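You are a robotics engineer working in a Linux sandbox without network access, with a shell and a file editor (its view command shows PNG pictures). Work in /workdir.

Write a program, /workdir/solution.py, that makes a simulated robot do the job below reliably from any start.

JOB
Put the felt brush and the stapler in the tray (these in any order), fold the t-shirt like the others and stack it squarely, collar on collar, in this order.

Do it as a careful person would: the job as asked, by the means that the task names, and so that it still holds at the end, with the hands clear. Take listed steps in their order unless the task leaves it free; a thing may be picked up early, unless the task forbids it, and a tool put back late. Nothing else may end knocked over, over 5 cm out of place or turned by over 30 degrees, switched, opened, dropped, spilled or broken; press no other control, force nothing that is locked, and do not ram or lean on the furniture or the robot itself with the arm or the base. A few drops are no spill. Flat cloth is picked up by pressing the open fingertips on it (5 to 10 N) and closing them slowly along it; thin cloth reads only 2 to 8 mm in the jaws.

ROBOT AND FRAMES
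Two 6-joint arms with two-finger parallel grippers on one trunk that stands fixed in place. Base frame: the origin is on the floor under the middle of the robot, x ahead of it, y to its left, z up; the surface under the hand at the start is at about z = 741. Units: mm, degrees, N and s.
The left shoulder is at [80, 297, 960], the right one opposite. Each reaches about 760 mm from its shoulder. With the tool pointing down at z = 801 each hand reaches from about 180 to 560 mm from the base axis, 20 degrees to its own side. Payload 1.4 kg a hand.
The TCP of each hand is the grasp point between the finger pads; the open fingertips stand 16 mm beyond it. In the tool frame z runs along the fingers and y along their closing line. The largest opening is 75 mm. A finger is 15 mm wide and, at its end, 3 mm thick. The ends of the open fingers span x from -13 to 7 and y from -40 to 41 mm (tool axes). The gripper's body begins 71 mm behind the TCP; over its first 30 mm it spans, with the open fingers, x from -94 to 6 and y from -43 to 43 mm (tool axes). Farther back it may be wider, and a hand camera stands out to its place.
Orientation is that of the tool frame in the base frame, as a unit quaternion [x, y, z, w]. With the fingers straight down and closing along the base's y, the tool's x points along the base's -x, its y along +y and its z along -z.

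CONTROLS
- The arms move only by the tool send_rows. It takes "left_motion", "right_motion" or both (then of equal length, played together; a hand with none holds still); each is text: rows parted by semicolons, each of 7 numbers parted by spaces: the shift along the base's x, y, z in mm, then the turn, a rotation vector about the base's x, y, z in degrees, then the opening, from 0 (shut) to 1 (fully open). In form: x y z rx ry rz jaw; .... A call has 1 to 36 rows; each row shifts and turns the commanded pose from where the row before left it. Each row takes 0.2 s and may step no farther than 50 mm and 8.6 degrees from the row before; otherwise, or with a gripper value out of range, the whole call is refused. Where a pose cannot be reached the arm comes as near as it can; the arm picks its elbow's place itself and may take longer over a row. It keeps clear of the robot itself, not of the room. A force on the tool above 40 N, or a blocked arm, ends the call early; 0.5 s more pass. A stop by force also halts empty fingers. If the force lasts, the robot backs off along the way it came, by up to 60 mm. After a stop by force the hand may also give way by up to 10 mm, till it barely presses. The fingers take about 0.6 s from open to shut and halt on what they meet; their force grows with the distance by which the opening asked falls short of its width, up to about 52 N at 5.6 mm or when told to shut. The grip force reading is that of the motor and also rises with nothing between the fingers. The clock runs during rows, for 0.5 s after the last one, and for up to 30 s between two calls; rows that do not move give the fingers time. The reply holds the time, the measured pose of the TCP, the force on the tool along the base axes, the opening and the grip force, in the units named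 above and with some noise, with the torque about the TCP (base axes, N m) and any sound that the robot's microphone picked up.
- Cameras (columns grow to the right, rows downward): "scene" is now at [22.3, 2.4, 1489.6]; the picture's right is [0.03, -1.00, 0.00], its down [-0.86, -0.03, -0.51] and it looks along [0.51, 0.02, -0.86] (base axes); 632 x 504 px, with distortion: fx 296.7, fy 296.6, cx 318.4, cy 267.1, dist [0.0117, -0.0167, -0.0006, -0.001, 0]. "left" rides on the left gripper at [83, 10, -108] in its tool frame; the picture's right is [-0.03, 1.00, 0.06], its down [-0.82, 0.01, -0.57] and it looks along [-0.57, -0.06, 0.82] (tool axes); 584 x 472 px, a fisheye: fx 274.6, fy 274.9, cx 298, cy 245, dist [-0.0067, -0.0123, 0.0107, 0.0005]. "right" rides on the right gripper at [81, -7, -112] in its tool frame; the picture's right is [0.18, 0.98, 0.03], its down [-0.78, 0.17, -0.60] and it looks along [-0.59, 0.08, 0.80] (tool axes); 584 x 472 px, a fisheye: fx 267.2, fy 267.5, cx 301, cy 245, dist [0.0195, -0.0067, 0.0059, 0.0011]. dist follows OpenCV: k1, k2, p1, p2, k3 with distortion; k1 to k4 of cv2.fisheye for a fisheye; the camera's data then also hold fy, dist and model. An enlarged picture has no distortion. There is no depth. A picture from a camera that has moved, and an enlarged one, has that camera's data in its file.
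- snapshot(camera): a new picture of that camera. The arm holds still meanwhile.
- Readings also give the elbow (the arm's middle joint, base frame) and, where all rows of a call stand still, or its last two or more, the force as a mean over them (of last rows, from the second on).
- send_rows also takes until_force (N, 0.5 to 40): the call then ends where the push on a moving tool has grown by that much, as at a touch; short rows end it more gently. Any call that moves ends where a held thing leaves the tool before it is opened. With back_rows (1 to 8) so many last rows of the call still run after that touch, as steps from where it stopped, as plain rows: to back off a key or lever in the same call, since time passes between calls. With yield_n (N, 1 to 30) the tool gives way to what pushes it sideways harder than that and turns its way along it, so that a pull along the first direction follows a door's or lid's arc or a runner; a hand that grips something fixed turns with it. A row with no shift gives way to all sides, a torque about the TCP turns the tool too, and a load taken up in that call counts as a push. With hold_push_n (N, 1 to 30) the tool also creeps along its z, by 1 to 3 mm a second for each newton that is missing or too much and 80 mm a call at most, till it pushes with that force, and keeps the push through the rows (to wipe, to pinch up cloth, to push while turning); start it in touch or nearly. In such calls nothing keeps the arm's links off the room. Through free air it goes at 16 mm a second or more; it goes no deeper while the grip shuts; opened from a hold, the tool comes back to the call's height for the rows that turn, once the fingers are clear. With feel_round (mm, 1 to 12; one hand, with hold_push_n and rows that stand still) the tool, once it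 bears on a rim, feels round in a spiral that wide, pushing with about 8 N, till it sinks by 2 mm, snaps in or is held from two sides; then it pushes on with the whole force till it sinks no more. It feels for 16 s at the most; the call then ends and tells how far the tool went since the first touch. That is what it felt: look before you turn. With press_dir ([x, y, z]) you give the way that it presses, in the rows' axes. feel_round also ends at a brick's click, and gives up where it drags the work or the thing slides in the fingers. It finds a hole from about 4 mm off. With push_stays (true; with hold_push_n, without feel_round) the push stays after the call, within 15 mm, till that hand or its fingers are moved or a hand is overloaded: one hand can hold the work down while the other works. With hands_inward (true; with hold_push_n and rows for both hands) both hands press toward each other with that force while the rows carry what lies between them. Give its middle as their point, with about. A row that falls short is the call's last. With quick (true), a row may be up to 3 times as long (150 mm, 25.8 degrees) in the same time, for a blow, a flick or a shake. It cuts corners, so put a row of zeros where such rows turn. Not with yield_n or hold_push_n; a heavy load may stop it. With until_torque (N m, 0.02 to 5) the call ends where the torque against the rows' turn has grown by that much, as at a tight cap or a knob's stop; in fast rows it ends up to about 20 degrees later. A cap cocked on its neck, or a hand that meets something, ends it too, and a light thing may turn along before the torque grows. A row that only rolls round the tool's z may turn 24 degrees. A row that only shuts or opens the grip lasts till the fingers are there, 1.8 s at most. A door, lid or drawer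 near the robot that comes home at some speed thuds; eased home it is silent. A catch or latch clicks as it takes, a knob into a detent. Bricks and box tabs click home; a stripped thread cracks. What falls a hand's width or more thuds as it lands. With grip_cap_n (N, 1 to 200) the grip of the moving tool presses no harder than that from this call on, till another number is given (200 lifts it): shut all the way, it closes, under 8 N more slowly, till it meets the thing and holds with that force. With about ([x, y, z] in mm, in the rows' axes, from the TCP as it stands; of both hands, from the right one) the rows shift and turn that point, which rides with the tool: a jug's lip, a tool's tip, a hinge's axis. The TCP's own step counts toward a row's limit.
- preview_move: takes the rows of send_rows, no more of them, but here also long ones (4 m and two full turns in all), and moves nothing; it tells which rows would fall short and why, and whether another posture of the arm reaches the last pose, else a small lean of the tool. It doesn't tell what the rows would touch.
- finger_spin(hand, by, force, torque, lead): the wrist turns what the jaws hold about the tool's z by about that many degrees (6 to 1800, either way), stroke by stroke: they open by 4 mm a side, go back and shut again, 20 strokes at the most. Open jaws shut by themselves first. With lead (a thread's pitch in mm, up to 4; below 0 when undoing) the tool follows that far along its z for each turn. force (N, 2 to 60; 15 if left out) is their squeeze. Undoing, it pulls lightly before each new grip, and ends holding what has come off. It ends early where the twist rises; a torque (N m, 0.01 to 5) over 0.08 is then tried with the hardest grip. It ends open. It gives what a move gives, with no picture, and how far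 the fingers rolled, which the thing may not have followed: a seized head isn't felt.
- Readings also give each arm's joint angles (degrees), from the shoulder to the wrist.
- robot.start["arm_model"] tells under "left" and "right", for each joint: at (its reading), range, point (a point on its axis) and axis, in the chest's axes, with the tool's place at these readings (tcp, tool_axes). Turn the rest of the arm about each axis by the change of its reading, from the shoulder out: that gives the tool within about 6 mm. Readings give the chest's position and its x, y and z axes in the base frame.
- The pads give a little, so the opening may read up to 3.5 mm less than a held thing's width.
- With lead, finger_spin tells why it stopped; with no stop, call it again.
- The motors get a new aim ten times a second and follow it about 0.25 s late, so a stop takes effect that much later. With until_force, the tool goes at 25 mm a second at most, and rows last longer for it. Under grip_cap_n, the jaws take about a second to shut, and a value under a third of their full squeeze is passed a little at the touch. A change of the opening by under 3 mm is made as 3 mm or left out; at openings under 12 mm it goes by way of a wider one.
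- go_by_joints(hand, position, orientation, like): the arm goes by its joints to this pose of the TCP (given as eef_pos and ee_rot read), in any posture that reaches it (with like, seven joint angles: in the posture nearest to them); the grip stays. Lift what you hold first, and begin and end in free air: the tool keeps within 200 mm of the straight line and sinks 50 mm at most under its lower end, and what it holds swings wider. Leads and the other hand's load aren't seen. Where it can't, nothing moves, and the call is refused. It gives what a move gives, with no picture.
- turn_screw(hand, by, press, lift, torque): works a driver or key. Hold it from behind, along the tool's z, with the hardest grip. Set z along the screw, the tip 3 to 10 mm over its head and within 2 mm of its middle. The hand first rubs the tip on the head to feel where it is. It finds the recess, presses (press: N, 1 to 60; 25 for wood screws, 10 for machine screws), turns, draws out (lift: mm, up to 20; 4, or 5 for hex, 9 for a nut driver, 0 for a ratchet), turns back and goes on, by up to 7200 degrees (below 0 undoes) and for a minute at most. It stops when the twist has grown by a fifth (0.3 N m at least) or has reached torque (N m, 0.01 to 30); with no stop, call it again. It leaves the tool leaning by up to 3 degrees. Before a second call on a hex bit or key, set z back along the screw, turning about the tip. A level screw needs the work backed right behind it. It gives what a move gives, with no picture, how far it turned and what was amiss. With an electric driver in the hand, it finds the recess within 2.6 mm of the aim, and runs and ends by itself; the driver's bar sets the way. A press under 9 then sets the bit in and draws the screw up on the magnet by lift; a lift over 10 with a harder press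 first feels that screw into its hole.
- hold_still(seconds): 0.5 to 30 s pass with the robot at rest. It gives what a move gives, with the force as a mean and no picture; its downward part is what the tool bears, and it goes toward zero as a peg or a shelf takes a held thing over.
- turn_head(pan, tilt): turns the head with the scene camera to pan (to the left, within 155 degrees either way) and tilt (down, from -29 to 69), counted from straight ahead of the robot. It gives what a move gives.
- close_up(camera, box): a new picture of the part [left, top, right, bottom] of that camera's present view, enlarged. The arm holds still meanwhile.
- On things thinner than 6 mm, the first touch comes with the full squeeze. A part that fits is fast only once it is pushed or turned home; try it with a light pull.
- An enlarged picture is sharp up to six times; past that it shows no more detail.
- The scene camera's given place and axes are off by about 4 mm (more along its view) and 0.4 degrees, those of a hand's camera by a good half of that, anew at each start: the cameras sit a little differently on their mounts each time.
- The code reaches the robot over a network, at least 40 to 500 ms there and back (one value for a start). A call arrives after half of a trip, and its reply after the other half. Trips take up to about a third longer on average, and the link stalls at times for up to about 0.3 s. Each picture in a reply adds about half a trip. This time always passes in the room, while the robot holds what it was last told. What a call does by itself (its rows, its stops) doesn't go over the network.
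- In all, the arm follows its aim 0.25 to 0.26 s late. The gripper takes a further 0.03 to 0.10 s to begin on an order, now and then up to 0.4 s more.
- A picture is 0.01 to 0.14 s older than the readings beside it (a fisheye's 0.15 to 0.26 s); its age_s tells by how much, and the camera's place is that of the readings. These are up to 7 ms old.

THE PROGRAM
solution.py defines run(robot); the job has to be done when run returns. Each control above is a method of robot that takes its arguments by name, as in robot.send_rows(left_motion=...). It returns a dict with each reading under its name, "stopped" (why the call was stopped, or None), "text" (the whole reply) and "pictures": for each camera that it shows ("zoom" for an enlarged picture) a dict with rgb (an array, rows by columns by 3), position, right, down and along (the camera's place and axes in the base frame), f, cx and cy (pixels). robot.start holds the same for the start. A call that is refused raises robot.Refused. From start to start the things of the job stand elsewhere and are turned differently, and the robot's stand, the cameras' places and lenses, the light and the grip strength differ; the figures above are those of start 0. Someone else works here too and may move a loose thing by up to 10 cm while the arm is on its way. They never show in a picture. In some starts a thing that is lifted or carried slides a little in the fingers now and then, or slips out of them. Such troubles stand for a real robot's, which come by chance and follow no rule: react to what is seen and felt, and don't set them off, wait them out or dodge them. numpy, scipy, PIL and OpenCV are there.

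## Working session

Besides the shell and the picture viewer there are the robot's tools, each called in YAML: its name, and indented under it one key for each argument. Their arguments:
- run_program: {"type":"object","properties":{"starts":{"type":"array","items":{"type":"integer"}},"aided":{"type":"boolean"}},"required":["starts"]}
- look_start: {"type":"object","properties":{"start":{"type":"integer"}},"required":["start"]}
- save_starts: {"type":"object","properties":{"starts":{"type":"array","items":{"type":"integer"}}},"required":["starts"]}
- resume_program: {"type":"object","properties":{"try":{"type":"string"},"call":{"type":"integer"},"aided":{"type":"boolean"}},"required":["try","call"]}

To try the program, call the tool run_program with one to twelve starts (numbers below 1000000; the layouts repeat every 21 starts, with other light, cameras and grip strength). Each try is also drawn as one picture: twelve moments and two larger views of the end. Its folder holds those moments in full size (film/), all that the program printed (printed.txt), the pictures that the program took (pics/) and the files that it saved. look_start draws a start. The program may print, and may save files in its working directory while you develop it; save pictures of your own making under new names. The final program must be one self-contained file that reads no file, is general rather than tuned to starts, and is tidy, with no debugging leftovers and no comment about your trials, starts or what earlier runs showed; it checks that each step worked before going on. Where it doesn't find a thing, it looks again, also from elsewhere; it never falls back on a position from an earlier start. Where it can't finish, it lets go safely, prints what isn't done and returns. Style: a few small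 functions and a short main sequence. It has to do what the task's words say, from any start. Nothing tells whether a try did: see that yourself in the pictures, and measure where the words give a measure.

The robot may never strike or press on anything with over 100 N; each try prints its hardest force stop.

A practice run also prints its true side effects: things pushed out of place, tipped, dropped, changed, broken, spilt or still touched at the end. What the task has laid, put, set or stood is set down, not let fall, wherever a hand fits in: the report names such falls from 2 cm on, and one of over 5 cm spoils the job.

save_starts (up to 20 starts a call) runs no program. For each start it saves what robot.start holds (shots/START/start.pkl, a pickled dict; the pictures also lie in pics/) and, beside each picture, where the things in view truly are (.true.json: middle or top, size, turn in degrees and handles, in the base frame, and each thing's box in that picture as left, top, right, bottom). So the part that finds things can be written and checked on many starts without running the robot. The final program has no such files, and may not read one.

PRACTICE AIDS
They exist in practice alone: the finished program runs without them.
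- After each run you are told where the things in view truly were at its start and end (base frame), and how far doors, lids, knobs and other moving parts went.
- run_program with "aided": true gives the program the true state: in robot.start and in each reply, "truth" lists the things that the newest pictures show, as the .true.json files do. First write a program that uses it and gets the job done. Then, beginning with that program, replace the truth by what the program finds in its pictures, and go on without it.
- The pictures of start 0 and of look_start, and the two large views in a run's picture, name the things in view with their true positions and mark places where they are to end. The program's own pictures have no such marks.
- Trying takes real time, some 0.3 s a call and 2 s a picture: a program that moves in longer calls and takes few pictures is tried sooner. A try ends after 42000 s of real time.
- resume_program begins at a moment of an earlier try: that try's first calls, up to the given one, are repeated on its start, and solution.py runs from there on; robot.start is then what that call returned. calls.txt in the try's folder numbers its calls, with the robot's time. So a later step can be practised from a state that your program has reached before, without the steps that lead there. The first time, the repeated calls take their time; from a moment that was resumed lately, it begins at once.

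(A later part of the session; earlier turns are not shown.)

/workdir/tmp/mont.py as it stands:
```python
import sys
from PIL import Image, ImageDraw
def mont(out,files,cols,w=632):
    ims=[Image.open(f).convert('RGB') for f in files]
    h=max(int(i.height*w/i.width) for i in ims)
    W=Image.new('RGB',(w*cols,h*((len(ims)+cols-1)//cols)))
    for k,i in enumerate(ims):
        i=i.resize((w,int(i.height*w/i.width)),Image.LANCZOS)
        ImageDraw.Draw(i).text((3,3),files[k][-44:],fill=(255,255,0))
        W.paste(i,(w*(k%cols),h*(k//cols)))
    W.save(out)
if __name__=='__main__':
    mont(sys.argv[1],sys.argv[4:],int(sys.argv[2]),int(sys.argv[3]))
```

View /workdir/runs/009_start3/film.png

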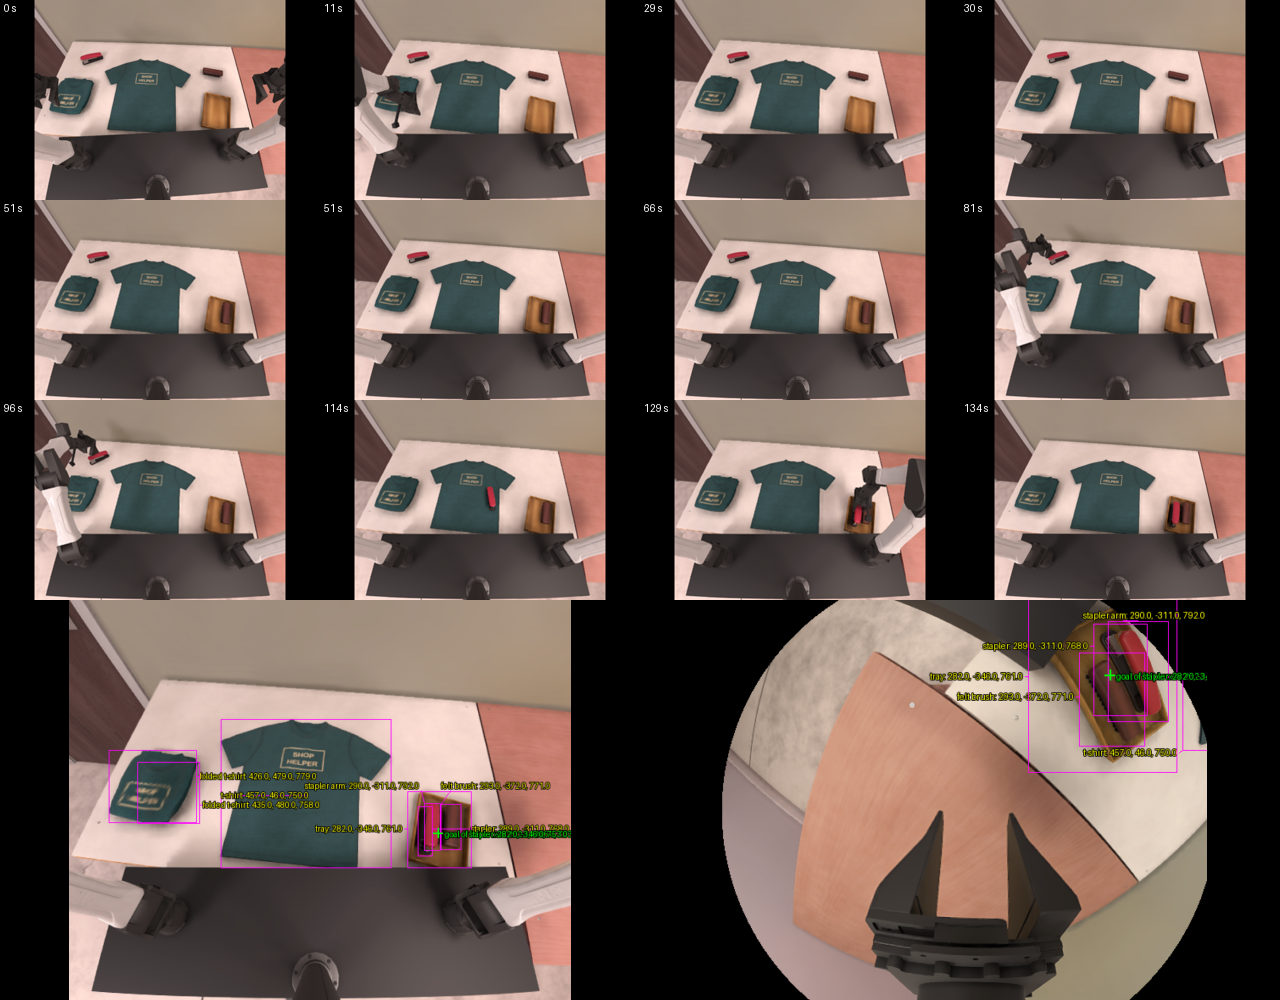

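run_program:
  starts: [2,4,5,6,7,9,10,11,12,14,17,19]
  aided: true

```text
start 2: the program ran to its end; ended at 125 s after 56 calls; force stops 0; side effects: none; picture: runs/010_start2/film.png
truly, at the start (base frame, mm): felt brush middle [531.0, -294.0, 765.0], turned 9.0 degrees; tray top [347.0, -273.0, 753.0], turned 87.0 degrees; stapler middle [674.0, 476.0, 764.0], turned 3.0 degrees; t-shirt middle [471.0, 135.0, 751.0], its own corners (two of the hem, then the upper outer ends) [[213.0, 314.0, 750.0], [214.0, -48.0, 750.0], [516.0, -34.0, 767.0], [600.0, 406.0, 750.0]], the middle of its top edge [694.0, 130.0, 750.0], 99% lying open; folded t-shirt middle [333.0, 468.0, 779.0], turned -82.0 degrees; folded t-shirt middle [344.0, 479.0, 759.0], turned -84.0 degrees; tray middle [347.0, -273.0, 763.0], turned -93.0 degrees
truly, at the end (base frame, mm): felt brush middle [363.0, -298.0, 771.0], turned 1.0 degrees; tray top [347.0, -273.0, 753.0], turned 87.0 degrees; stapler middle [363.0, -242.0, 769.0], turned 0.0 degrees; t-shirt middle [471.0, 135.0, 751.0], its own corners (two of the hem, then the upper outer ends) [[213.0, 314.0, 750.0], [214.0, -48.0, 750.0], [516.0, -34.0, 767.0], [600.0, 406.0, 750.0]], the middle of its top edge [694.0, 130.0, 750.0], 99% lying open; folded t-shirt middle [333.0, 468.0, 779.0], turned -82.0 degrees; folded t-shirt middle [344.0, 479.0, 759.0], turned -84.0 degrees; tray middle [347.0, -273.0, 763.0], turned -93.0 degrees; stapler arm middle [364.0, -242.0, 795.0], turned to -0.0 degrees (shut 0.0, open 9.0)
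truly, parts that move: stapler arm turns from 0 (shut) to 9 (open) degrees: -0 at the start, -0 to -0 on the way, -0 at the end

start 4: the program ran to its end; ended at 123 s after 59 calls; force stops 0; side effects: none; picture: runs/010_start4/film.png
truly, at the start (base frame, mm): felt brush middle [629.0, -444.0, 754.0], turned -163.0 degrees; tray top [278.0, -442.0, 742.0], turned 97.0 degrees; stapler middle [701.0, 285.0, 753.0], turned -154.0 degrees; t-shirt middle [455.0, -59.0, 741.0], its own corners (two of the hem, then the upper outer ends) [[226.0, 151.0, 739.0], [185.0, -212.0, 740.0], [564.0, -340.0, 742.0], [625.0, 191.0, 741.0]], the middle of its top edge [538.0, -72.0, 743.0], 88% lying open; tray middle [278.0, -442.0, 751.0], turned -83.0 degrees; folded t-shirt middle [416.0, 357.0, 768.0], turned -82.0 degrees; folded t-shirt middle [428.0, 369.0, 747.0], turned -84.0 degrees
truly, at the end (base frame, mm): felt brush middle [317.0, -460.0, 758.0], turned -176.0 degrees; tray top [278.0, -442.0, 742.0], turned 97.0 degrees; stapler middle [274.0, -408.0, 758.0], turned -174.0 degrees; t-shirt middle [455.0, -59.0, 741.0], its own corners (two of the hem, then the upper outer ends) [[228.0, 151.0, 739.0], [185.0, -210.0, 741.0], [564.0, -340.0, 742.0], [625.0, 191.0, 742.0]], the middle of its top edge [538.0, -72.0, 743.0], 88% lying open; stapler arm middle [273.0, -408.0, 783.0], turned to -0.0 degrees (shut 0.0, open 9.0); tray middle [278.0, -442.0, 751.0], turned -83.0 degrees; folded t-shirt middle [416.0, 357.0, 768.0], turned -82.0 degrees; folded t-shirt middle [428.0, 369.0, 747.0], turned -84.0 degrees
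truly, parts that move: stapler arm turns from 0 (shut) to 9 (open) degrees: -0 at the start, -0 to -0 on the way, -0 at the end

start 5: the program ran to its end; ended at 118 s after 58 calls; force stops 0; side effects: none; picture: runs/010_start5/film.png
truly, at the start (base frame, mm): felt brush middle [533.0, -296.0, 756.0], turned -78.0 degrees; tray top [371.0, -302.0, 745.0], turned 96.0 degrees; stapler middle [663.0, 438.0, 756.0], turned -123.0 degrees; t-shirt middle [480.0, 81.0, 742.0], its own corners (two of the hem, then the upper outer ends) [[220.0, 258.0, 741.0], [225.0, -106.0, 741.0], [552.0, -114.0, 757.0], [606.0, 353.0, 741.0]], the middle of its top edge [704.0, 79.0, 741.0], 100% lying open; folded t-shirt middle [370.0, 466.0, 770.0], turned -79.0 degrees; folded t-shirt middle [381.0, 479.0, 750.0], turned -82.0 degrees; tray middle [371.0, -302.0, 754.0], turned -84.0 degrees; stapler arm middle [662.0, 437.0, 783.0], turned to -0.0 degrees (shut 0.0, open 9.0)
truly, at the end (base frame, mm): felt brush middle [400.0, -322.0, 761.0], turned -170.0 degrees; tray top [371.0, -302.0, 745.0], turned 97.0 degrees; stapler middle [349.0, -270.0, 762.0], turned -174.0 degrees; t-shirt middle [480.0, 80.0, 742.0], its own corners (two of the hem, then the upper outer ends) [[221.0, 256.0, 741.0], [225.0, -106.0, 741.0], [553.0, -114.0, 755.0], [605.0, 353.0, 741.0]], the middle of its top edge [704.0, 79.0, 741.0], 100% lying open; folded t-shirt middle [370.0, 466.0, 770.0], turned -79.0 degrees; folded t-shirt middle [381.0, 479.0, 750.0], turned -82.0 degrees; stapler arm middle [348.0, -270.0, 788.0], turned to -0.0 degrees (shut 0.0, open 9.0); tray middle [371.0, -302.0, 754.0], turned -83.0 degrees
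truly, parts that move: stapler arm turns from 0 (shut) to 9 (open) degrees: -0 at the start, -0 to -0 on the way, -0 at the end

start 6: the program ran to its end; ended at 101 s after 59 calls; force stops 0; side effects: none; picture: runs/010_start6/film.png
truly, at the start (base frame, mm): felt brush middle [582.0, -325.0, 762.0], turned -147.0 degrees; tray top [299.0, -313.0, 748.0], turned 87.0 degrees; stapler middle [679.0, 411.0, 759.0], turned 176.0 degrees; t-shirt middle [435.0, 77.0, 747.0], its own corners (two of the hem, then the upper outer ends) [[178.0, 264.0, 745.0], [179.0, -100.0, 746.0], [567.0, -188.0, 745.0], [539.0, 217.0, 765.0]], the middle of its top edge [660.0, 87.0, 745.0], 97% lying open; tray middle [299.0, -313.0, 757.0], turned -93.0 degrees; folded t-shirt middle [405.0, 501.0, 775.0], turned -93.0 degrees; folded t-shirt middle [414.0, 501.0, 754.0], turned -96.0 degrees
truly, at the end (base frame, mm): felt brush middle [319.0, -345.0, 766.0], turned -177.0 degrees; tray top [299.0, -313.0, 748.0], turned 87.0 degrees; stapler middle [298.0, -281.0, 764.0], turned -179.0 degrees; t-shirt middle [435.0, 77.0, 747.0], its own corners (two of the hem, then the upper outer ends) [[175.0, 260.0, 746.0], [183.0, -104.0, 747.0], [563.0, -186.0, 746.0], [539.0, 217.0, 765.0]], the middle of its top edge [660.0, 87.0, 745.0], 97% lying open; folded t-shirt middle [405.0, 501.0, 775.0], turned -93.0 degrees; folded t-shirt middle [414.0, 501.0, 754.0], turned -96.0 degrees; tray middle [299.0, -313.0, 757.0], turned -93.0 degrees; stapler arm middle [296.0, -282.0, 788.0], turned to -0.0 degrees (shut 0.0, open 9.0)
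truly, parts that move: stapler arm turns from 0 (shut) to 9 (open) degrees: -0 at the start, -0 to -0 on the way, -0 at the end

start 7: the program ran to its end; ended at 105 s after 57 calls; force stops 0; side effects: none; picture: runs/010_start7/film.png
truly, at the start (base frame, mm): felt brush middle [557.0, -233.0, 762.0], turned -146.0 degrees; tray top [318.0, -298.0, 751.0], turned 96.0 degrees; stapler middle [529.0, 526.0, 763.0], turned -107.0 degrees; t-shirt middle [445.0, 108.0, 750.0], its own corners (two of the hem, then the upper outer ends) [[176.0, 267.0, 748.0], [202.0, -98.0, 748.0], [622.0, -94.0, 747.0], [558.0, 382.0, 748.0]], the middle of its top edge [652.0, 122.0, 771.0], 96% lying open; folded t-shirt middle [327.0, 517.0, 777.0], turned -78.0 degrees; folded t-shirt middle [338.0, 530.0, 756.0], turned -80.0 degrees; stapler arm middle [529.0, 525.0, 790.0], turned to -0.0 degrees (shut 0.0, open 9.0); tray middle [318.0, -298.0, 761.0], turned -84.0 degrees
truly, at the end (base frame, mm): felt brush middle [347.0, -326.0, 767.0], turned -167.0 degrees; tray top [318.0, -298.0, 751.0], turned 96.0 degrees; stapler middle [296.0, -274.0, 768.0], turned -172.0 degrees; t-shirt middle [445.0, 108.0, 750.0], its own corners (two of the hem, then the upper outer ends) [[176.0, 266.0, 748.0], [202.0, -98.0, 749.0], [622.0, -95.0, 748.0], [558.0, 382.0, 749.0]], the middle of its top edge [650.0, 124.0, 774.0], 96% lying open; folded t-shirt middle [327.0, 517.0, 777.0], turned -78.0 degrees; folded t-shirt middle [338.0, 530.0, 756.0], turned -80.0 degrees; stapler arm middle [295.0, -274.0, 795.0], turned to -0.0 degrees (shut 0.0, open 9.0); tray middle [318.0, -298.0, 761.0], turned -84.0 degrees
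truly, parts that move: stapler arm turns from 0 (shut) to 9 (open) degrees: -0 at the start, -0 to -0 on the way, -0 at the end

start 9: the program ran to its end; ended at 114 s after 64 calls; force stops 0; side effects: none; picture: runs/010_start9/film.png
truly, at the start (base frame, mm): felt brush middle [551.0, -324.0, 749.0], turned 50.0 degrees; tray top [355.0, -290.0, 738.0], turned 86.0 degrees; stapler middle [675.0, 454.0, 749.0], turned 138.0 degrees; t-shirt middle [469.0, 120.0, 736.0], its own corners (two of the hem, then the upper outer ends) [[210.0, 284.0, 735.0], [220.0, -76.0, 736.0], [500.0, 38.0, 752.0], [592.0, 387.0, 734.0]], the middle of its top edge [696.0, 117.0, 735.0], 95% lying open; folded t-shirt middle [398.0, 513.0, 764.0], turned -70.0 degrees; folded t-shirt middle [406.0, 526.0, 744.0], turned -73.0 degrees; tray middle [355.0, -290.0, 748.0], turned -94.0 degrees
truly, at the end (base frame, mm): felt brush middle [385.0, -321.0, 755.0], turned -4.0 degrees; tray top [355.0, -291.0, 738.0], turned 86.0 degrees; stapler middle [348.0, -250.0, 755.0], turned 177.0 degrees; t-shirt middle [470.0, 118.0, 736.0], its own corners (two of the hem, then the upper outer ends) [[209.0, 283.0, 735.0], [221.0, -79.0, 736.0], [500.0, 35.0, 752.0], [592.0, 387.0, 735.0]], the middle of its top edge [696.0, 116.0, 735.0], 95% lying open; folded t-shirt middle [398.0, 513.0, 764.0], turned -70.0 degrees; folded t-shirt middle [406.0, 526.0, 744.0], turned -73.0 degrees; tray middle [355.0, -291.0, 748.0], turned -94.0 degrees; stapler arm middle [347.0, -250.0, 780.0], turned to -0.0 degrees (shut 0.0, open 9.0)
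truly, parts that move: stapler arm turns from 0 (shut) to 9 (open) degrees: -0 at the start, -0 to -0 on the way, -0 at the end

start 10: the program ran to its end; ended at 117 s after 69 calls; force stops 0; side effects: none; picture: runs/010_start10/film.png
truly, at the start (base frame, mm): felt brush middle [543.0, -346.0, 757.0], turned 172.0 degrees; tray top [339.0, -413.0, 745.0], turned 88.0 degrees; stapler middle [739.0, 298.0, 756.0], turned -154.0 degrees; t-shirt middle [489.0, -9.0, 742.0], its own corners (two of the hem, then the upper outer ends) [[236.0, 182.0, 741.0], [223.0, -182.0, 743.0], [606.0, -288.0, 742.0], [625.0, 261.0, 742.0]], the middle of its top edge [713.0, -17.0, 741.0], 100% lying open; folded t-shirt middle [414.0, 384.0, 771.0], turned -87.0 degrees; folded t-shirt middle [427.0, 391.0, 750.0], turned -90.0 degrees; tray middle [339.0, -413.0, 755.0], turned -92.0 degrees
truly, at the end (base frame, mm): felt brush middle [366.0, -444.0, 762.0], turned 179.0 degrees; tray top [339.0, -413.0, 745.0], turned 88.0 degrees; stapler middle [333.0, -387.0, 761.0], turned -179.0 degrees; t-shirt middle [490.0, -8.0, 742.0], its own corners (two of the hem, then the upper outer ends) [[239.0, 183.0, 741.0], [225.0, -179.0, 742.0], [605.0, -287.0, 742.0], [625.0, 261.0, 742.0]], the middle of its top edge [713.0, -16.0, 741.0], 100% lying open; stapler arm middle [331.0, -387.0, 787.0], turned to -0.0 degrees (shut 0.0, open 9.0); tray middle [339.0, -413.0, 755.0], turned -92.0 degrees; folded t-shirt middle [414.0, 384.0, 771.0], turned -87.0 degrees; folded t-shirt middle [427.0, 391.0, 750.0], turned -90.0 degrees
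truly, parts that move: stapler arm turns from 0 (shut) to 9 (open) degrees: -0 at the start, -0 to -0 on the way, -0 at the end

start 11: the program ran to its end; ended at 114 s after 60 calls; force stops 0; side effects: none; picture: runs/010_start11/film.png
truly, at the start (base frame, mm): felt brush middle [554.0, -428.0, 751.0], turned 47.0 degrees; tray top [291.0, -425.0, 739.0], turned 86.0 degrees; stapler middle [730.0, 327.0, 751.0], turned -168.0 degrees; t-shirt middle [484.0, -37.0, 737.0], its own corners (two of the hem, then the upper outer ends) [[236.0, 162.0, 736.0], [281.0, -108.0, 758.0], [582.0, -322.0, 736.0], [630.0, 224.0, 736.0]], the middle of its top edge [701.0, -58.0, 736.0], 97% lying open; tray middle [291.0, -425.0, 748.0], turned -94.0 degrees; folded t-shirt middle [406.0, 369.0, 765.0], turned -110.0 degrees; folded t-shirt middle [416.0, 366.0, 744.0], turned -112.0 degrees
truly, at the end (base frame, mm): felt brush middle [310.0, -454.0, 756.0], turned 0.0 degrees; tray top [292.0, -426.0, 739.0], turned 86.0 degrees; stapler middle [286.0, -388.0, 756.0], turned 177.0 degrees; t-shirt middle [484.0, -37.0, 737.0], its own corners (two of the hem, then the upper outer ends) [[238.0, 161.0, 736.0], [281.0, -108.0, 758.0], [582.0, -322.0, 736.0], [630.0, 224.0, 736.0]], the middle of its top edge [702.0, -58.0, 736.0], 97% lying open; stapler arm middle [284.0, -388.0, 782.0], turned to -0.0 degrees (shut 0.0, open 9.0); tray middle [292.0, -426.0, 748.0], turned -94.0 degrees; folded t-shirt middle [406.0, 369.0, 765.0], turned -110.0 degrees; folded t-shirt middle [416.0, 366.0, 744.0], turned -112.0 degrees
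truly, parts that move: stapler arm turns from 0 (shut) to 9 (open) degrees: -0 at the start, -0 to -0 on the way, -0 at the end

start 12: the program ran to its end; ended at 152 s after 73 calls; force stops 0; side effects: none; picture: runs/010_start12/film.png
truly, at the start (base frame, mm): felt brush middle [549.0, -239.0, 761.0], turned 39.0 degrees; tray top [307.0, -300.0, 750.0], turned 107.0 degrees; stapler middle [668.0, 548.0, 761.0], turned -70.0 degrees; t-shirt middle [443.0, 119.0, 747.0], its own corners (two of the hem, then the upper outer ends) [[175.0, 290.0, 746.0], [273.0, 50.0, 761.0], [578.0, -152.0, 747.0], [558.0, 396.0, 747.0]], the middle of its top edge [665.0, 126.0, 746.0], 100% lying open; folded t-shirt middle [370.0, 547.0, 776.0], turned -93.0 degrees; folded t-shirt middle [379.0, 545.0, 755.0], turned -96.0 degrees; tray middle [307.0, -300.0, 760.0], turned -73.0 degrees; stapler arm middle [669.0, 547.0, 787.0], turned to -0.0 degrees (shut 0.0, open 9.0)
truly, at the end (base frame, mm): felt brush middle [367.0, -302.0, 771.0], turned 16.0 degrees; tray top [307.0, -300.0, 750.0], turned 107.0 degrees; stapler middle [290.0, -269.0, 766.0], turned -164.0 degrees; t-shirt middle [443.0, 119.0, 747.0], its own corners (two of the hem, then the upper outer ends) [[175.0, 290.0, 746.0], [272.0, 49.0, 763.0], [578.0, -152.0, 747.0], [558.0, 396.0, 748.0]], the middle of its top edge [665.0, 126.0, 746.0], 100% lying open; folded t-shirt middle [370.0, 547.0, 776.0], turned -93.0 degrees; folded t-shirt middle [379.0, 545.0, 755.0], turned -96.0 degrees; stapler arm middle [289.0, -270.0, 792.0], turned to -0.0 degrees (shut 0.0, open 9.0); tray middle [307.0, -300.0, 760.0], turned -73.0 degrees
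truly, parts that move: stapler arm turns from 0 (shut) to 9 (open) degrees: -0 at the start, -0 to -0 on the way, -0 at the end

start 14: the program ran to its end; ended at 82 s after 47 calls; force stops 0; side effects: none; picture: runs/010_start14/film.png
truly, at the start (base frame, mm): felt brush middle [513.0, -377.0, 754.0], turned -51.0 degrees; tray top [288.0, -357.0, 742.0], turned 76.0 degrees; stapler middle [782.0, 330.0, 754.0], turned -162.0 degrees; t-shirt middle [487.0, 31.0, 739.0], its own corners (two of the hem, then the upper outer ends) [[249.0, 241.0, 739.0], [208.0, -121.0, 740.0], [582.0, -256.0, 740.0], [644.0, 290.0, 740.0]], the middle of its top edge [709.0, 6.0, 739.0], 100% lying open; tray middle [288.0, -357.0, 751.0], turned -104.0 degrees
truly, at the end (base frame, mm): felt brush middle [305.0, -388.0, 759.0], turned -9.0 degrees; tray top [288.0, -357.0, 742.0], turned 76.0 degrees; stapler middle [782.0, 330.0, 754.0], turned -162.0 degrees; t-shirt middle [487.0, 31.0, 739.0], its own corners (two of the hem, then the upper outer ends) [[249.0, 241.0, 739.0], [208.0, -121.0, 740.0], [582.0, -256.0, 740.0], [644.0, 290.0, 740.0]], the middle of its top edge [709.0, 6.0, 739.0], 100% lying open; tray middle [288.0, -357.0, 751.0], turned -104.0 degrees; folded t-shirt middle [471.0, 448.0, 768.0], turned -90.0 degrees; folded t-shirt middle [485.0, 455.0, 747.0], turned -93.0 degrees
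truly, parts that move: stapler arm turns from 0 (shut) to 9 (open) degrees: -0 at the start, -0 to -0 on the way, -0 at the end
EXC <run_path>.Stuck: cannot make out the brush

start 17: the program ran to its end; ended at 109 s after 59 calls; force stops 0; side effects: none; picture: runs/010_start17/film.png
truly, at the start (base frame, mm): felt brush middle [496.0, -263.0, 751.0], turned -75.0 degrees; tray top [321.0, -313.0, 740.0], turned 102.0 degrees; stapler middle [639.0, 417.0, 750.0], turned 172.0 degrees; t-shirt middle [427.0, 102.0, 738.0], its own corners (two of the hem, then the upper outer ends) [[294.0, 167.0, 750.0], [178.0, -96.0, 737.0], [571.0, -161.0, 738.0], [530.0, 387.0, 737.0]], the middle of its top edge [648.0, 120.0, 736.0], 100% lying open; folded t-shirt middle [257.0, 479.0, 766.0], turned -92.0 degrees; folded t-shirt middle [267.0, 477.0, 745.0], turned -94.0 degrees; tray middle [321.0, -313.0, 749.0], turned -78.0 degrees; stapler arm middle [637.0, 418.0, 775.0], turned to -0.0 degrees (shut 0.0, open 9.0)
truly, at the end (base frame, mm): felt brush middle [354.0, -333.0, 756.0], turned -164.0 degrees; tray top [321.0, -313.0, 740.0], turned 102.0 degrees; stapler middle [305.0, -289.0, 755.0], turned -165.0 degrees; t-shirt middle [426.0, 102.0, 738.0], its own corners (two of the hem, then the upper outer ends) [[294.0, 167.0, 750.0], [178.0, -95.0, 737.0], [569.0, -160.0, 737.0], [530.0, 386.0, 737.0]], the middle of its top edge [647.0, 119.0, 736.0], 99% lying open; folded t-shirt middle [257.0, 479.0, 766.0], turned -92.0 degrees; folded t-shirt middle [267.0, 477.0, 745.0], turned -94.0 degrees; stapler arm middle [303.0, -290.0, 780.0], turned to -0.0 degrees (shut 0.0, open 9.0); tray middle [321.0, -313.0, 749.0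], turned -78.0 degrees
truly, parts that move: stapler arm turns from 0 (shut) to 9 (open) degrees: -0 at the start, -0 to -0 on the way, -0 at the end

start 19: the program ran to its end; ended at 112 s after 57 calls; force stops 0; side effects: none; picture: runs/010_start19/film.png
truly, at the start (base frame, mm): felt brush middle [597.0, -272.0, 757.0], turned 92.0 degrees; tray top [294.0, -349.0, 745.0], turned 103.0 degrees; stapler middle [512.0, 428.0, 756.0], turned -79.0 degrees; t-shirt middle [436.0, 60.0, 744.0], its own corners (two of the hem, then the upper outer ends) [[367.0, 157.0, 759.0], [172.0, -119.0, 745.0], [560.0, -211.0, 742.0], [554.0, 338.0, 743.0]], the middle of its top edge [654.0, 64.0, 742.0], 95% lying open; folded t-shirt middle [321.0, 465.0, 771.0], turned -90.0 degrees; folded t-shirt middle [330.0, 467.0, 750.0], turned -93.0 degrees; stapler arm middle [512.0, 427.0, 781.0], turned to -0.0 degrees (shut 0.0, open 9.0); tray middle [294.0, -349.0, 754.0], turned -77.0 degrees
truly, at the end (base frame, mm): felt brush middle [323.0, -377.0, 762.0], turned 14.0 degrees; tray top [294.0, -349.0, 745.0], turned 103.0 degrees; stapler middle [273.0, -324.0, 761.0], turned 12.0 degrees; t-shirt middle [436.0, 58.0, 744.0], its own corners (two of the hem, then the upper outer ends) [[367.0, 155.0, 759.0], [171.0, -119.0, 746.0], [559.0, -212.0, 742.0], [552.0, 336.0, 743.0]], the middle of its top edge [653.0, 63.0, 742.0], 94% lying open; folded t-shirt middle [321.0, 465.0, 771.0], turned -90.0 degrees; folded t-shirt middle [330.0, 467.0, 750.0], turned -93.0 degrees; stapler arm middle [274.0, -324.0, 786.0], turned to -0.0 degrees (shut 0.0, open 9.0); tray middle [294.0, -349.0, 754.0], turned -77.0 degrees
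truly, parts that move: stapler arm turns from 0 (shut) to 9 (open) degrees: -0 at the start, -0 to -0 on the way, -0 at the end
```

```bash
cd /workdir; for d in runs/009_* runs/010_*; do echo -n "$d: "; grep -E "^z |< still|< carry|find_fingertips None|Stuck|stopped|short" $d/log.txt | sed -E 's/ cpu.*//; s/< still_there /s:/; s/< carry_thing /C:/; s/(z [0-9]+\.[0-9])[0-9]*/\1/' | cut -c1-150 | tr '\n' ' '; echo; done; grep -v "plan_grasp None" runs/010_start12/log.txt | sed -n '38,200p' | cut -c1-200; tail -22 runs/010_start14/log.txt | cut -c1-200
```

```text
runs/009_start0: z 740.2 error [-0.4 1.0 6.0 0.2 -0.1 -0.1] s:True C:True s:True C:True s:True C:True 
runs/009_start1: z 743.9 error [0.3 -2.5 2.9 -0.4 -0.1 -0.0] s:True C:True s:True C:True s:True C:True 
runs/009_start3: z 748.2 error [-1.8 0.1 0.9 0.0 0.3 0.1] s:True C:True s:False C:False C:False C:True s:True C:True 
runs/009_start8: z 733.9 error [-1.0 -1.4 13.7 -0.2 -0.3 -0.3] s:True C:True s:True C:True s:True C:True 
runs/010_start10: z 740.6 error [-1.5 -1.6 5.8 -0.2 0.3 -0.0] s:True C:True s:True C:True s:True   #53 t89.7 r150 send_ | r n19 [477 -61.8 815] R(0,16,0) F[-1  0  0] w0.0 stopped in row 6 (right hand): the held thing left the tool; the commanded p C:False s:True C:True 
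runs/010_start11: z 738.5 error [1.9 -1.8 7.4 -0.2 -0.2 -0.1] s:True C:True s:True C:True s:True C:True 
runs/010_start12: z 742.5 error [-3.3 -1.0 10.0 -0.2 0.3 0.0] s:True C:True s:True C:False s:True C:True s:True C:True 
runs/010_start14: z 734.1 error [-1.6 -0.1 2.0 -0.0 0.3 -0.0] s:True C:True s:True C:False     raise Stuck("cannot make out " + name) <run_path>.Stuck: cannot make out the brush 
runs/010_start17: z 737.5 error [-3.6 2.9 8.2 0.4 0.3 -0.0] s:True C:True s:True C:True s:True C:True 
runs/010_start19: z 740.3 error [-0.5 -0.9 -2.5 -0.2 0.1 0.1] s:True C:True s:True   #43 t83.9 r144 send_ | l n3 [387 -71.1 836] R(0,1,-2) F[ 3 -2 -2] w47.7 left hand : row 3 (row 3: joint 4 at its end (1 is at the shoulder); short b C:True s:True C:True 
runs/010_start2: z 748.8 error [0.5 -0.5 6.2 -0.0 -0.3 -0.1] s:True C:True s:True C:True s:True C:True 
runs/010_start4: z 736.1 error [1.3 -1.3 2.1 -0.2 -0.2 -0.0] s:True C:True s:True C:True s:True C:True 
runs/010_start5: z 736.7 error [-0.1 0.6 3.9 0.1 -0.1 -0.1] s:True C:True s:True C:True s:True C:True 
runs/010_start6: z 743.4 error [1.1 0.5 4.1 0.1 -0.2 0.1] s:True   #31 t49.7 r48 send_ | r n3 [332 -343 774] R(-3,40,-0) F[ 3 -2 -3] w49.8 right hand : row 1 (row 1: the arm would meet the robot's body; short by 12. C:True   #32 t51.0 r49 send_ | r n17 [331 -344 778] R(-3,40,-0) F[-1 -1 -2] w44.9 right hand : row 1 (row 1: the arm would meet the robot's body; short by 30 s:True C:True s:True C:True 
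runs/010_start7: z 743.3 error [-1.2 1.2 0.0 0.2 0.2 0.4] s:True C:True s:True C:True s:True C:True 
runs/010_start9: z 733.9 error [1.5 2.0 8.3 0.3 -0.3 0.1] s:True C:True s:False C:False s:True C:True s:True C:True 
> carry_thing (([546 -229 -140], 106.6, 39, 777.6), right, ([548 -228 749], R(40,5,0)), ([345 -308 756], R(17,5,0)))
  #23 t41.8 r36 send_ | r n20 [547 -230 822] R(40,5,-0) F[4 0 1] w74.7 
> still_there (right, ([546 -229 -140], 106.6, 39, 777.6))
  #24 t-1.0 r38 snaps right
< still_there True cpu0.1
  #25 t44.1 r39 send_ | r n6 [549 -228 750] R(40,5,-0) F[-5  0  1] w74.4 
  #26 t45.4 r41 send_ | r n2 [549 -228 750] R(40,5,-0) F[-2 -2  0] w35.6 
  #27 t46.7 r43 send_ | r n3 [547 -228 784] R(41,4,1) F[ 2  1 -2] w35.6 
  #28 t49.2 r47 send_ | r n9 [344 -308 799] R(17,5,-0) F[ 4  0 -1] w35.6 
  #29 t50.9 r50 send_ | r n5 [348 -308 761] R(17,5,-0) F[0 0 1] w35.6 
  #30 t52.1 r51 send_ | r n2 [347 -308 758] R(17,5,-0) F[0 1 0] w48.7 
  #31 t53.4 r52 send_ | r n3 [342 -309 831] R(17,5,0) F[-1  1 -2] w48.7 
< carry_thing True cpu0.1
  #32 t57.5 r54 send_ | r n17 [170 -563 945] R(-60,1,-0) F[-1  3 -3] w44.6 
  #33 t-1.0 r55 snaps scene [T felt b [367 -302 771] y16 TILT5]
= find_tray ([308 -290 17.3], 223.4, 137.9, 772.6) cpu0.1
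< put_in_tray None cpu1.2
> put_in_tray (the stapler, ([365 551 -4.7], 244.0, 215.0, 787.6))
  #34 t-1.0 r56 snaps scene
= find_tray ([308 -290 17.2], 223.1, 138.4, 772.6) cpu0.1
  #35 t-1.0 r57 close scene
= fit_stapler ([671 547 111], 153.5, 38, 796.6) cpu0.2
= plan_grasp (left, ([674 556 778], R(87,45,-24)), ([366 -118 783], R(-0,45,0))) cpu0.6
> carry_thing (([671 547 111], 153.5, 38, 796.6), left, ([674 556 778], R(87,45,-24)), ([366 -118 783], R(-0,45,0)))
  #36 t67.1 r68 send_ | l n21 [665 536 841] R(87,45,-24) F[0 1 2] w75.0 
> still_there (left, ([671 547 111], 153.5, 38, 796.6))
  #37 t-1.0 r69 snaps left
< still_there True cpu0.1
  #38 t69.1 r70 send_ | l n5 [674 555 777] R(88,45,-24) F[-6 -1  1] w75.0 
  #39 t70.6 r72 send_ | l n2 [680 555 782] R(88,45,-26) F[-4 -2  0] w36.0 
  #40 t71.9 r73 send_ | l n3 [660 549 788] R(89,43,-20) F[ 0  1 -3] w36.0 
  #41 t78.6 r81 send_ | l n29 [380 -120 841] R(-1,45,-3) F[-1  2 -3] w36.0 
  #42 t80.5 r83 send_ | l n6 [370 -118 793] R(0,45,-0) F[ 1 -4  0] w36.0 
  #43 t81.8 r85 send_ | l n3 [370 -116 825] R(0,45,0) F[ 0 -1 -4] w36.0 
  #44 t89.7 r94 send_ | l n36 [663 461 821] R(75,48,-20) F[-4 -1 -4] w36.0 
  #45 t92.0 r97 send_ | l n8 [663 556 784] R(87,46,-23) F[-1  0 -1] w36.0 
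  #46 t93.3 r98 send_ | l n2 [664 556 786] R(87,46,-23) F[-2  1  0] w48.0 
  #47 t94.6 r99 send_ | l n3 [662 534 858] R(87,47,-26) F[ 0  0 -1] w48.0 
< carry_thing False cpu0.2
  #48 t99.5 r103 send_ | l n21 [165 549 939] R(60,0,0) F[2 4 2] w45.0 
  #49 t-1.0 r104 snaps scene [T staple [654 553 761] y-86]
= find_tray ([308 -290 17.2], 223.2, 138.2, 772.6) cpu0.1
  #50 t-1.0 r105 close scene
= fit_stapler ([655 551 97.5], 151.8, 38, 796.6) cpu0.2
= plan_grasp (left, ([660 565 774], R(81,50,-16)), ([370 -118 780], R(-0,50,0))) cpu0.6
> carry_thing (([655 551 97.5], 151.8, 38, 796.6), left, ([660 565 774], R(81,50,-16)), ([370 -118 780], R(-0,50,0)))
  #51 t108.3 r114 send_ | l n20 [651 544 836] R(81,50,-16) F[2 0 1] w75.0 
> still_there (left, ([655 551 97.5], 151.8, 38, 796.6))
  #52 t-1.0 r115 snaps left
< still_there True cpu0.1
  #53 t110.3 r116 send_ | l n5 [660 564 776] R(82,50,-16) F[-10  -2   1] w75.0 
  #54 t111.8 r118 send_ | l n2 [661 565 777] R(82,50,-17) F[-3 -2  0] w36.0 
  #55 t113.1 r119 send_ | l n3 [648 560 789] R(82,48,-13) F[-1  0 -5] w36.0 
  #56 t119.8 r128 send_ | l n30 [381 -120 836] R(-1,50,-2) F[-2  4 -2] w36.0 
  #57 t121.7 r130 send_ | l n6 [373 -119 786] R(-0,50,-1) F[ 0 -1  0] w36.0 
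  #58 t123.0 r140 send_ | l n2 [374 -119 788] R(0,51,-1) F[0 0 0] w48.0 
  #59 t124.3 r157 send_ | l n3 [351 -123 853] R(0,52,-1) F[ 2 -6 -1] w48.0 
< carry_thing True cpu0.1
  #60 t130.1 r161 send_ | l n25 [156 558 943] R(60,0,-0) F[ 1 -2  0] w45.0 
  #61 t-1.0 r162 snaps scene [T staple [368 -88.0 761] y-177]
= find_tray ([308 -290 17.1], 223.4, 137.5, 772.6) cpu0.0
  #62 t-1.0 r163 close scene
= fit_stapler ([376 -80.6 -179], 163.5, 38, 796.6) cpu0.2
= plan_grasp (right, ([376 -80.6 768], R(1,0,0)), ([301 -265 775], R(17,0,0))) cpu0.7
> carry_thing (([376 -80.6 -179], 163.5, 38, 796.6), right, ([376 -80.6 768], R(1,0,0)), ([301 -265 775], R(17,0,0)))
  #63 t135.9 r168 send_ | r n17 [376 -79.9 837] R(1,0,0) F[5 3 0] w74.7 
> still_there (right, ([376 -80.6 -179], 163.5, 38, 796.6))
  #64 t-1.0 r169 snaps right
< still_there True cpu0.1
  #65 t137.9 r170 send_ | r n5 [375 -79.0 769] R(2,0,-0) F[1 0 1] w74.7 
  #66 t139.7 r178 send_ | r n2 [376 -78.0 769] R(1,0,0) F[-1  1  0] w35.3 
  #67 t141.0 r184 send_ | r n3 [375 -79.0 804] R(1,-0,-0) F[ 0  1 -3] w35.3 
  #68 t143.4 r187 send_ | r n8 [302 -265 817] R(17,0,-0) F[ 3  1 -2] w35.3 
  #69 t145.2 r189 send_ | r n5 [302 -266 777] R(17,1,-0) F[-1  1 -1] w35.3 
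  #70 t146.5 r191 send_ | r n2 [299 -266 778] R(17,0,0) F[ 1  0 -1] w48.4 
  #71 t147.8 r192 send_ | r n3 [296 -266 850] R(17,-1,0) F[ 0  0 -2] w48.4 
< carry_thing True cpu0.1
  #72 t151.7 r195 send_ | r n16 [172 -560 949] R(-60,1,-0) F[1 1 0] w45.3 
  #73 t-1.0 r195 snaps scene [T staple [290 -269 766] y-164]
= find_tray ([308 -290 17.1], 223.1, 138.4, 772.6) cpu0.0
< put_in_tray None cpu8.5
  #44 t79.6 r76 turn_
  #45 t-1.0 r77 snaps scene
= find_tray ([291 -356 -13.6], 211.9, 139.2, 764.1) cpu0.1
  #46 t81.5 r78 turn_
  #47 t-1.0 r79 snaps scene
= find_tray ([291 -355 -13.3], 211.2, 139.4, 764.1) cpu0.1
Traceback (most recent call last):
  File "solution.py", line 826, in run
    try: _run(Proxy(robot))
         ~~~~^^^^^^^^^^^^^^
  File "solution.py", line 765, in stage
    put_in_tray(arms, scene, "the brush", pile)
    ~~~~~~~~~~~^^^^^^^^^^^^^^^^^^^^^^^^^^^^^^^^
  File "solution.py", line 818, in g
    r = f(*a, **k)
  File "solution.py", line 546, in put_in_tray
    tray, thing, middle = scene.find(name, locate)
                          ~~~~~~~~~~^^^^^^^^^^^^^^
  File "solution.py", line 439, in find
    raise Stuck("cannot make out " + name)
<run_path>.Stuck: cannot make out the brush
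```

```bash
cd /workdir && grep -v "plan_grasp None" runs/010_start14/log.txt | sed -n '45,75p' | cut -c1-200; echo; grep -v "plan_grasp None" runs/010_start6/log.txt | sed -n '34,56p' | cut -c1-300; echo;  grep -v "plan_grasp None" runs/010_start10/log.txt | sed -n '72,100p' | cut -c1-300; ls runs/010_start14/pics
```

```text
  #27 t47.6 r43 send_ | r n2 [515 -376 739] R(-52,-1,0) F[-2  0  1] w37.2 
  #28 t48.9 r45 send_ | r n3 [514 -376 777] R(-52,-1,-0) F[11 -3 -2] w37.2 
  #29 t51.7 r48 send_ | r n10 [306 -391 789] R(-14,0,0) F[ 5  0 -1] w37.2 
  #30 t53.4 r51 send_ | r n5 [305 -388 749] R(-13,0,0) F[ 0  0 -1] w37.2 
  #31 t54.7 r52 send_ | r n2 [305 -388 749] R(-13,0,0) F[ 1 -1  0] w49.2 
  #32 t56.1 r53 send_ | r n3 [304 -387 822] R(-13,-0,0) F[ 0  0 -2] w49.2 
< carry_thing True cpu0.1
  #33 t59.0 r55 send_ | r n11 [169 -557 947] R(-60,1,0) F[-1  2 -1] w45.2 
  #34 t-1.0 r56 snaps scene [T felt b [305 -388 759] y-9]
= find_tray ([292 -356 -13.4], 210.4, 138.8, 764.1) cpu0.1
  #35 t-1.0 r57 close scene
= fit_brush ([676 662 46.4], 131.3, 39, 769.1) cpu0.1
= plan_grasp (left, ([661 641 750], R(22,50,0)), ([367 -52.0 756], R(-0,50,0))) cpu0.5
> carry_thing (([676 662 46.4], 131.3, 39, 769.1), left, ([661 641 750], R(22,50,0)), ([367 -52.0 756], R(-0,50,0)))
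  #36 t67.2 r66 send_ | l n17 [639 637 812] R(22,50,-0) F[-9 -5  2] w74.8 
> still_there (left, ([676 662 46.4], 131.3, 39, 769.1))
  #37 t-1.0 r67 snaps left
< still_there True cpu0.1
  #38 t69.3 r68 send_ | l n5 [661 640 750] R(22,50,0) F[-11  -6   3] w74.8 
  #39 t70.8 r69 send_ | l n2 [661 640 749] R(22,50,0) F[ 1  2 -1] w0.0 
  #40 t72.4 r70 send_ | l n2 [659 646 750] R(23,50,1) F[-2 -1  1] w48.8 
  #41 t73.7 r71 send_ | l n3 [635 631 807] R(23,50,0) F[10  7 -2] w48.8 
< carry_thing False cpu0.1
  #42 t77.8 r74 send_ | l n17 [160 553 942] R(60,0,-1) F[0 2 1] w44.8 
  #43 t-1.0 r75 snaps scene
= find_tray ([292 -356 -13.4], 210.3, 138.8, 764.1) cpu0.1
  #44 t79.6 r76 turn_
  #45 t-1.0 r77 snaps scene
= find_tray ([291 -356 -13.6], 211.9, 139.2, 764.1) cpu0.1
  #46 t81.5 r78 turn_
  #47 t-1.0 r79 snaps scene

= find_tray ([303 -309 -2.6], 223.0, 144.7, 773.4) cpu0.1
  #22 t-1.0 r30 close scene
= fit_brush ([664 -345 -146], 119.8, 39, 778.4) cpu0.1
= plan_grasp (right, ([673 -339 754], R(34,40,0)), ([335 -342 761], R(-3,40,0))) cpu0.7
> carry_thing (([664 -345 -146], 119.8, 39, 778.4), right, ([673 -339 754], R(34,40,0)), ([335 -342 761], R(-3,40,0)))
  #23 t38.6 r35 send_ | r n21 [660 -353 821] R(34,40,-0) F[2 0 2] w74.6 
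> still_there (right, ([664 -345 -146], 119.8, 39, 778.4))
  #24 t-1.0 r36 snaps right
< still_there True cpu0.1
  #25 t40.5 r38 send_ | r n6 [672 -339 751] R(35,40,1) F[-6  1  0] w74.6 
  #26 t41.9 r39 send_ | r n2 [674 -339 751] R(34,40,0) F[ 2 -1  1] w39.9 
  #27 t43.0 r40 send_ | r n3 [669 -337 783] R(35,39,1) F[ 0 -1 -1] w39.9 
  #28 t46.2 r45 send_ | r n13 [339 -346 808] R(-2,40,-1) F[-2 -1  0] w39.9 
  #29 t47.8 r47 send_ | r n5 [333 -344 762] R(-3,40,-0) F[0 1 1] w39.9 
  #30 t48.9 r48 send_ | r n2 [333 -344 762] R(-3,40,-0) F[1 0 1] w49.8 
  #31 t49.7 r48 send_ | r n3 [332 -343 774] R(-3,40,-0) F[ 3 -2 -3] w49.8 right hand : row 1 (row 1: the arm would meet the robot's body; short by 12.0 mm and 0.0 degrees)
< carry_thing True cpu0.1
  #32 t51.0 r49 send_ | r n17 [331 -344 778] R(-3,40,-0) F[-1 -1 -2] w44.9 right hand : row 1 (row 1: the arm would meet the robot's body; short by 30.0 mm and 0.0 degrees)
  #33 t55.0 r52 send_ | r n17 [164 -558 941] R(-60,0,-0) F[ 0  1 -1] w44.9 
  #34 t-1.0 r53 snaps scene [T felt b [319 -345 767] y-177]
= find_tray ([303 -309 -2.8], 223.1, 144.5, 773.4) cpu0.0
< put_in_tray None cpu1.2
> put_in_tray (the stapler, ([404 499 -4.8], 244.0, 215.0, 788.4))

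  #44 t72.8 r87 send_ | l n3 [386 71.5 852] R(1,52,-1) F[ 3 -2 -3] w47.6 
< carry_thing True cpu0.1
  #45 t77.4 r90 send_ | l n20 [157 558 941] R(60,1,-0) F[-1 -2 -1] w44.7 
  #46 t-1.0 r91 snaps scene [T staple [415 71.0 759] y-179] [T t-shir [490 -8.0 742] y90]
= find_tray ([343 -413 -0.9], 222.6, 148.4, 770.7) cpu0.1
  #47 t-1.0 r92 close scene
= fit_stapler ([428 73.0 -179], 161.3, 38, 794.7) cpu0.2
= plan_grasp (right, ([432 73.1 766], R(1,15,0)), ([349 -387 773], R(-1,15,0))) cpu0.7
> carry_thing (([428 73.0 -179], 161.3, 38, 794.7), right, ([432 73.1 766], R(1,15,0)), ([349 -387 773], R(-1,15,0)))
  #48 t83.7 r97 send_ | r n22 [426 71.9 838] R(2,15,0) F[3 2 1] w74.9 
> still_there (right, ([428 73.0 -179], 161.3, 38, 794.7))
  #49 t-1.0 r98 snaps right
< still_there True cpu0.1
  #50 t85.6 r99 send_ | r n6 [432 74.4 768] R(1,15,1) F[-2 -2  1] w74.9 
  #51 t86.9 r117 send_ | r n2 [432 73.1 768] R(1,15,0) F[0 1 1] w35.1 
  #52 t88.1 r125 send_ | r n3 [431 71.3 799] R(1,14,-1) F[-4 -4 -2] w35.1 
  #53 t89.7 r150 send_ | r n19 [477 -61.8 815] R(0,16,0) F[-1  0  0] w0.0 stopped in row 6 (right hand): the held thing left the tool; the commanded pose is now the measured one
  #54 t90.8 r152 send_ | r n2 [477 -61.6 815] R(1,16,0) F[0 0 0] w47.6 
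  #55 t92.0 r153 send_ | r n3 [467 -63.2 886] R(1,15,-0) F[ 1 -1 -2] w47.6 
< carry_thing False cpu0.1
  #56 t96.4 r156 send_ | r n19 [165 -557 948] R(-60,1,0) F[-1  1 -1] w44.7 
  #57 t-1.0 r157 snaps scene [T staple [444 -1.0 759] y179]
= find_tray ([343 -412 -1.0], 222.6, 148.0, 770.7) cpu0.1
  #58 t-1.0 r158 close scene
= fit_stapler ([458 0.1 179], 162.2, 38, 794.7) cpu0.2
= plan_grasp (right, ([459 0.1 766], R(-1,5,0)), ([346 -386 773], R(-1,5,0))) cpu0.7
> carry_thing (([458 0.1 179], 162.2, 38, 794.7), right, ([459 0.1 766], R(-1,5,0)), ([346 -386 773], R(-1,5,0)))
  #59 t102.4 r162 send_ | r n20 [458 1.5 836] R(-1,6,1) F[6 4 0] w74.6 
> still_there (right, ([458 0.1 179], 162.2, 38, 794.7))
000_left.json
000_left.png
000_right.json
000_right.png
000_scene.json
000_scene.png
004_scene.json
004_scene.png
013_zoom.json
013_zoom.png
023_zoom.json
023_zoom.png
027_scene.json
027_scene.png
028_scene.json
028_scene.png
029_zoom.json
029_zoom.png
031_right.json
031_right.png
043_scene.json
043_scene.png
044_zoom.json
044_zoom.png
047_left.json
047_left.png
055_scene.json
055_scene.png
057_scene.json
057_scene.png
059_scene.json
059_scene.png
```

```bash
cd /workdir && python3 tmp/mont.py tmp/a.png 3 560 runs/010_start14/pics/{043_scene,044_zoom,047_left,055_scene,057_scene,059_scene}.png
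```

```text
(no output)
```

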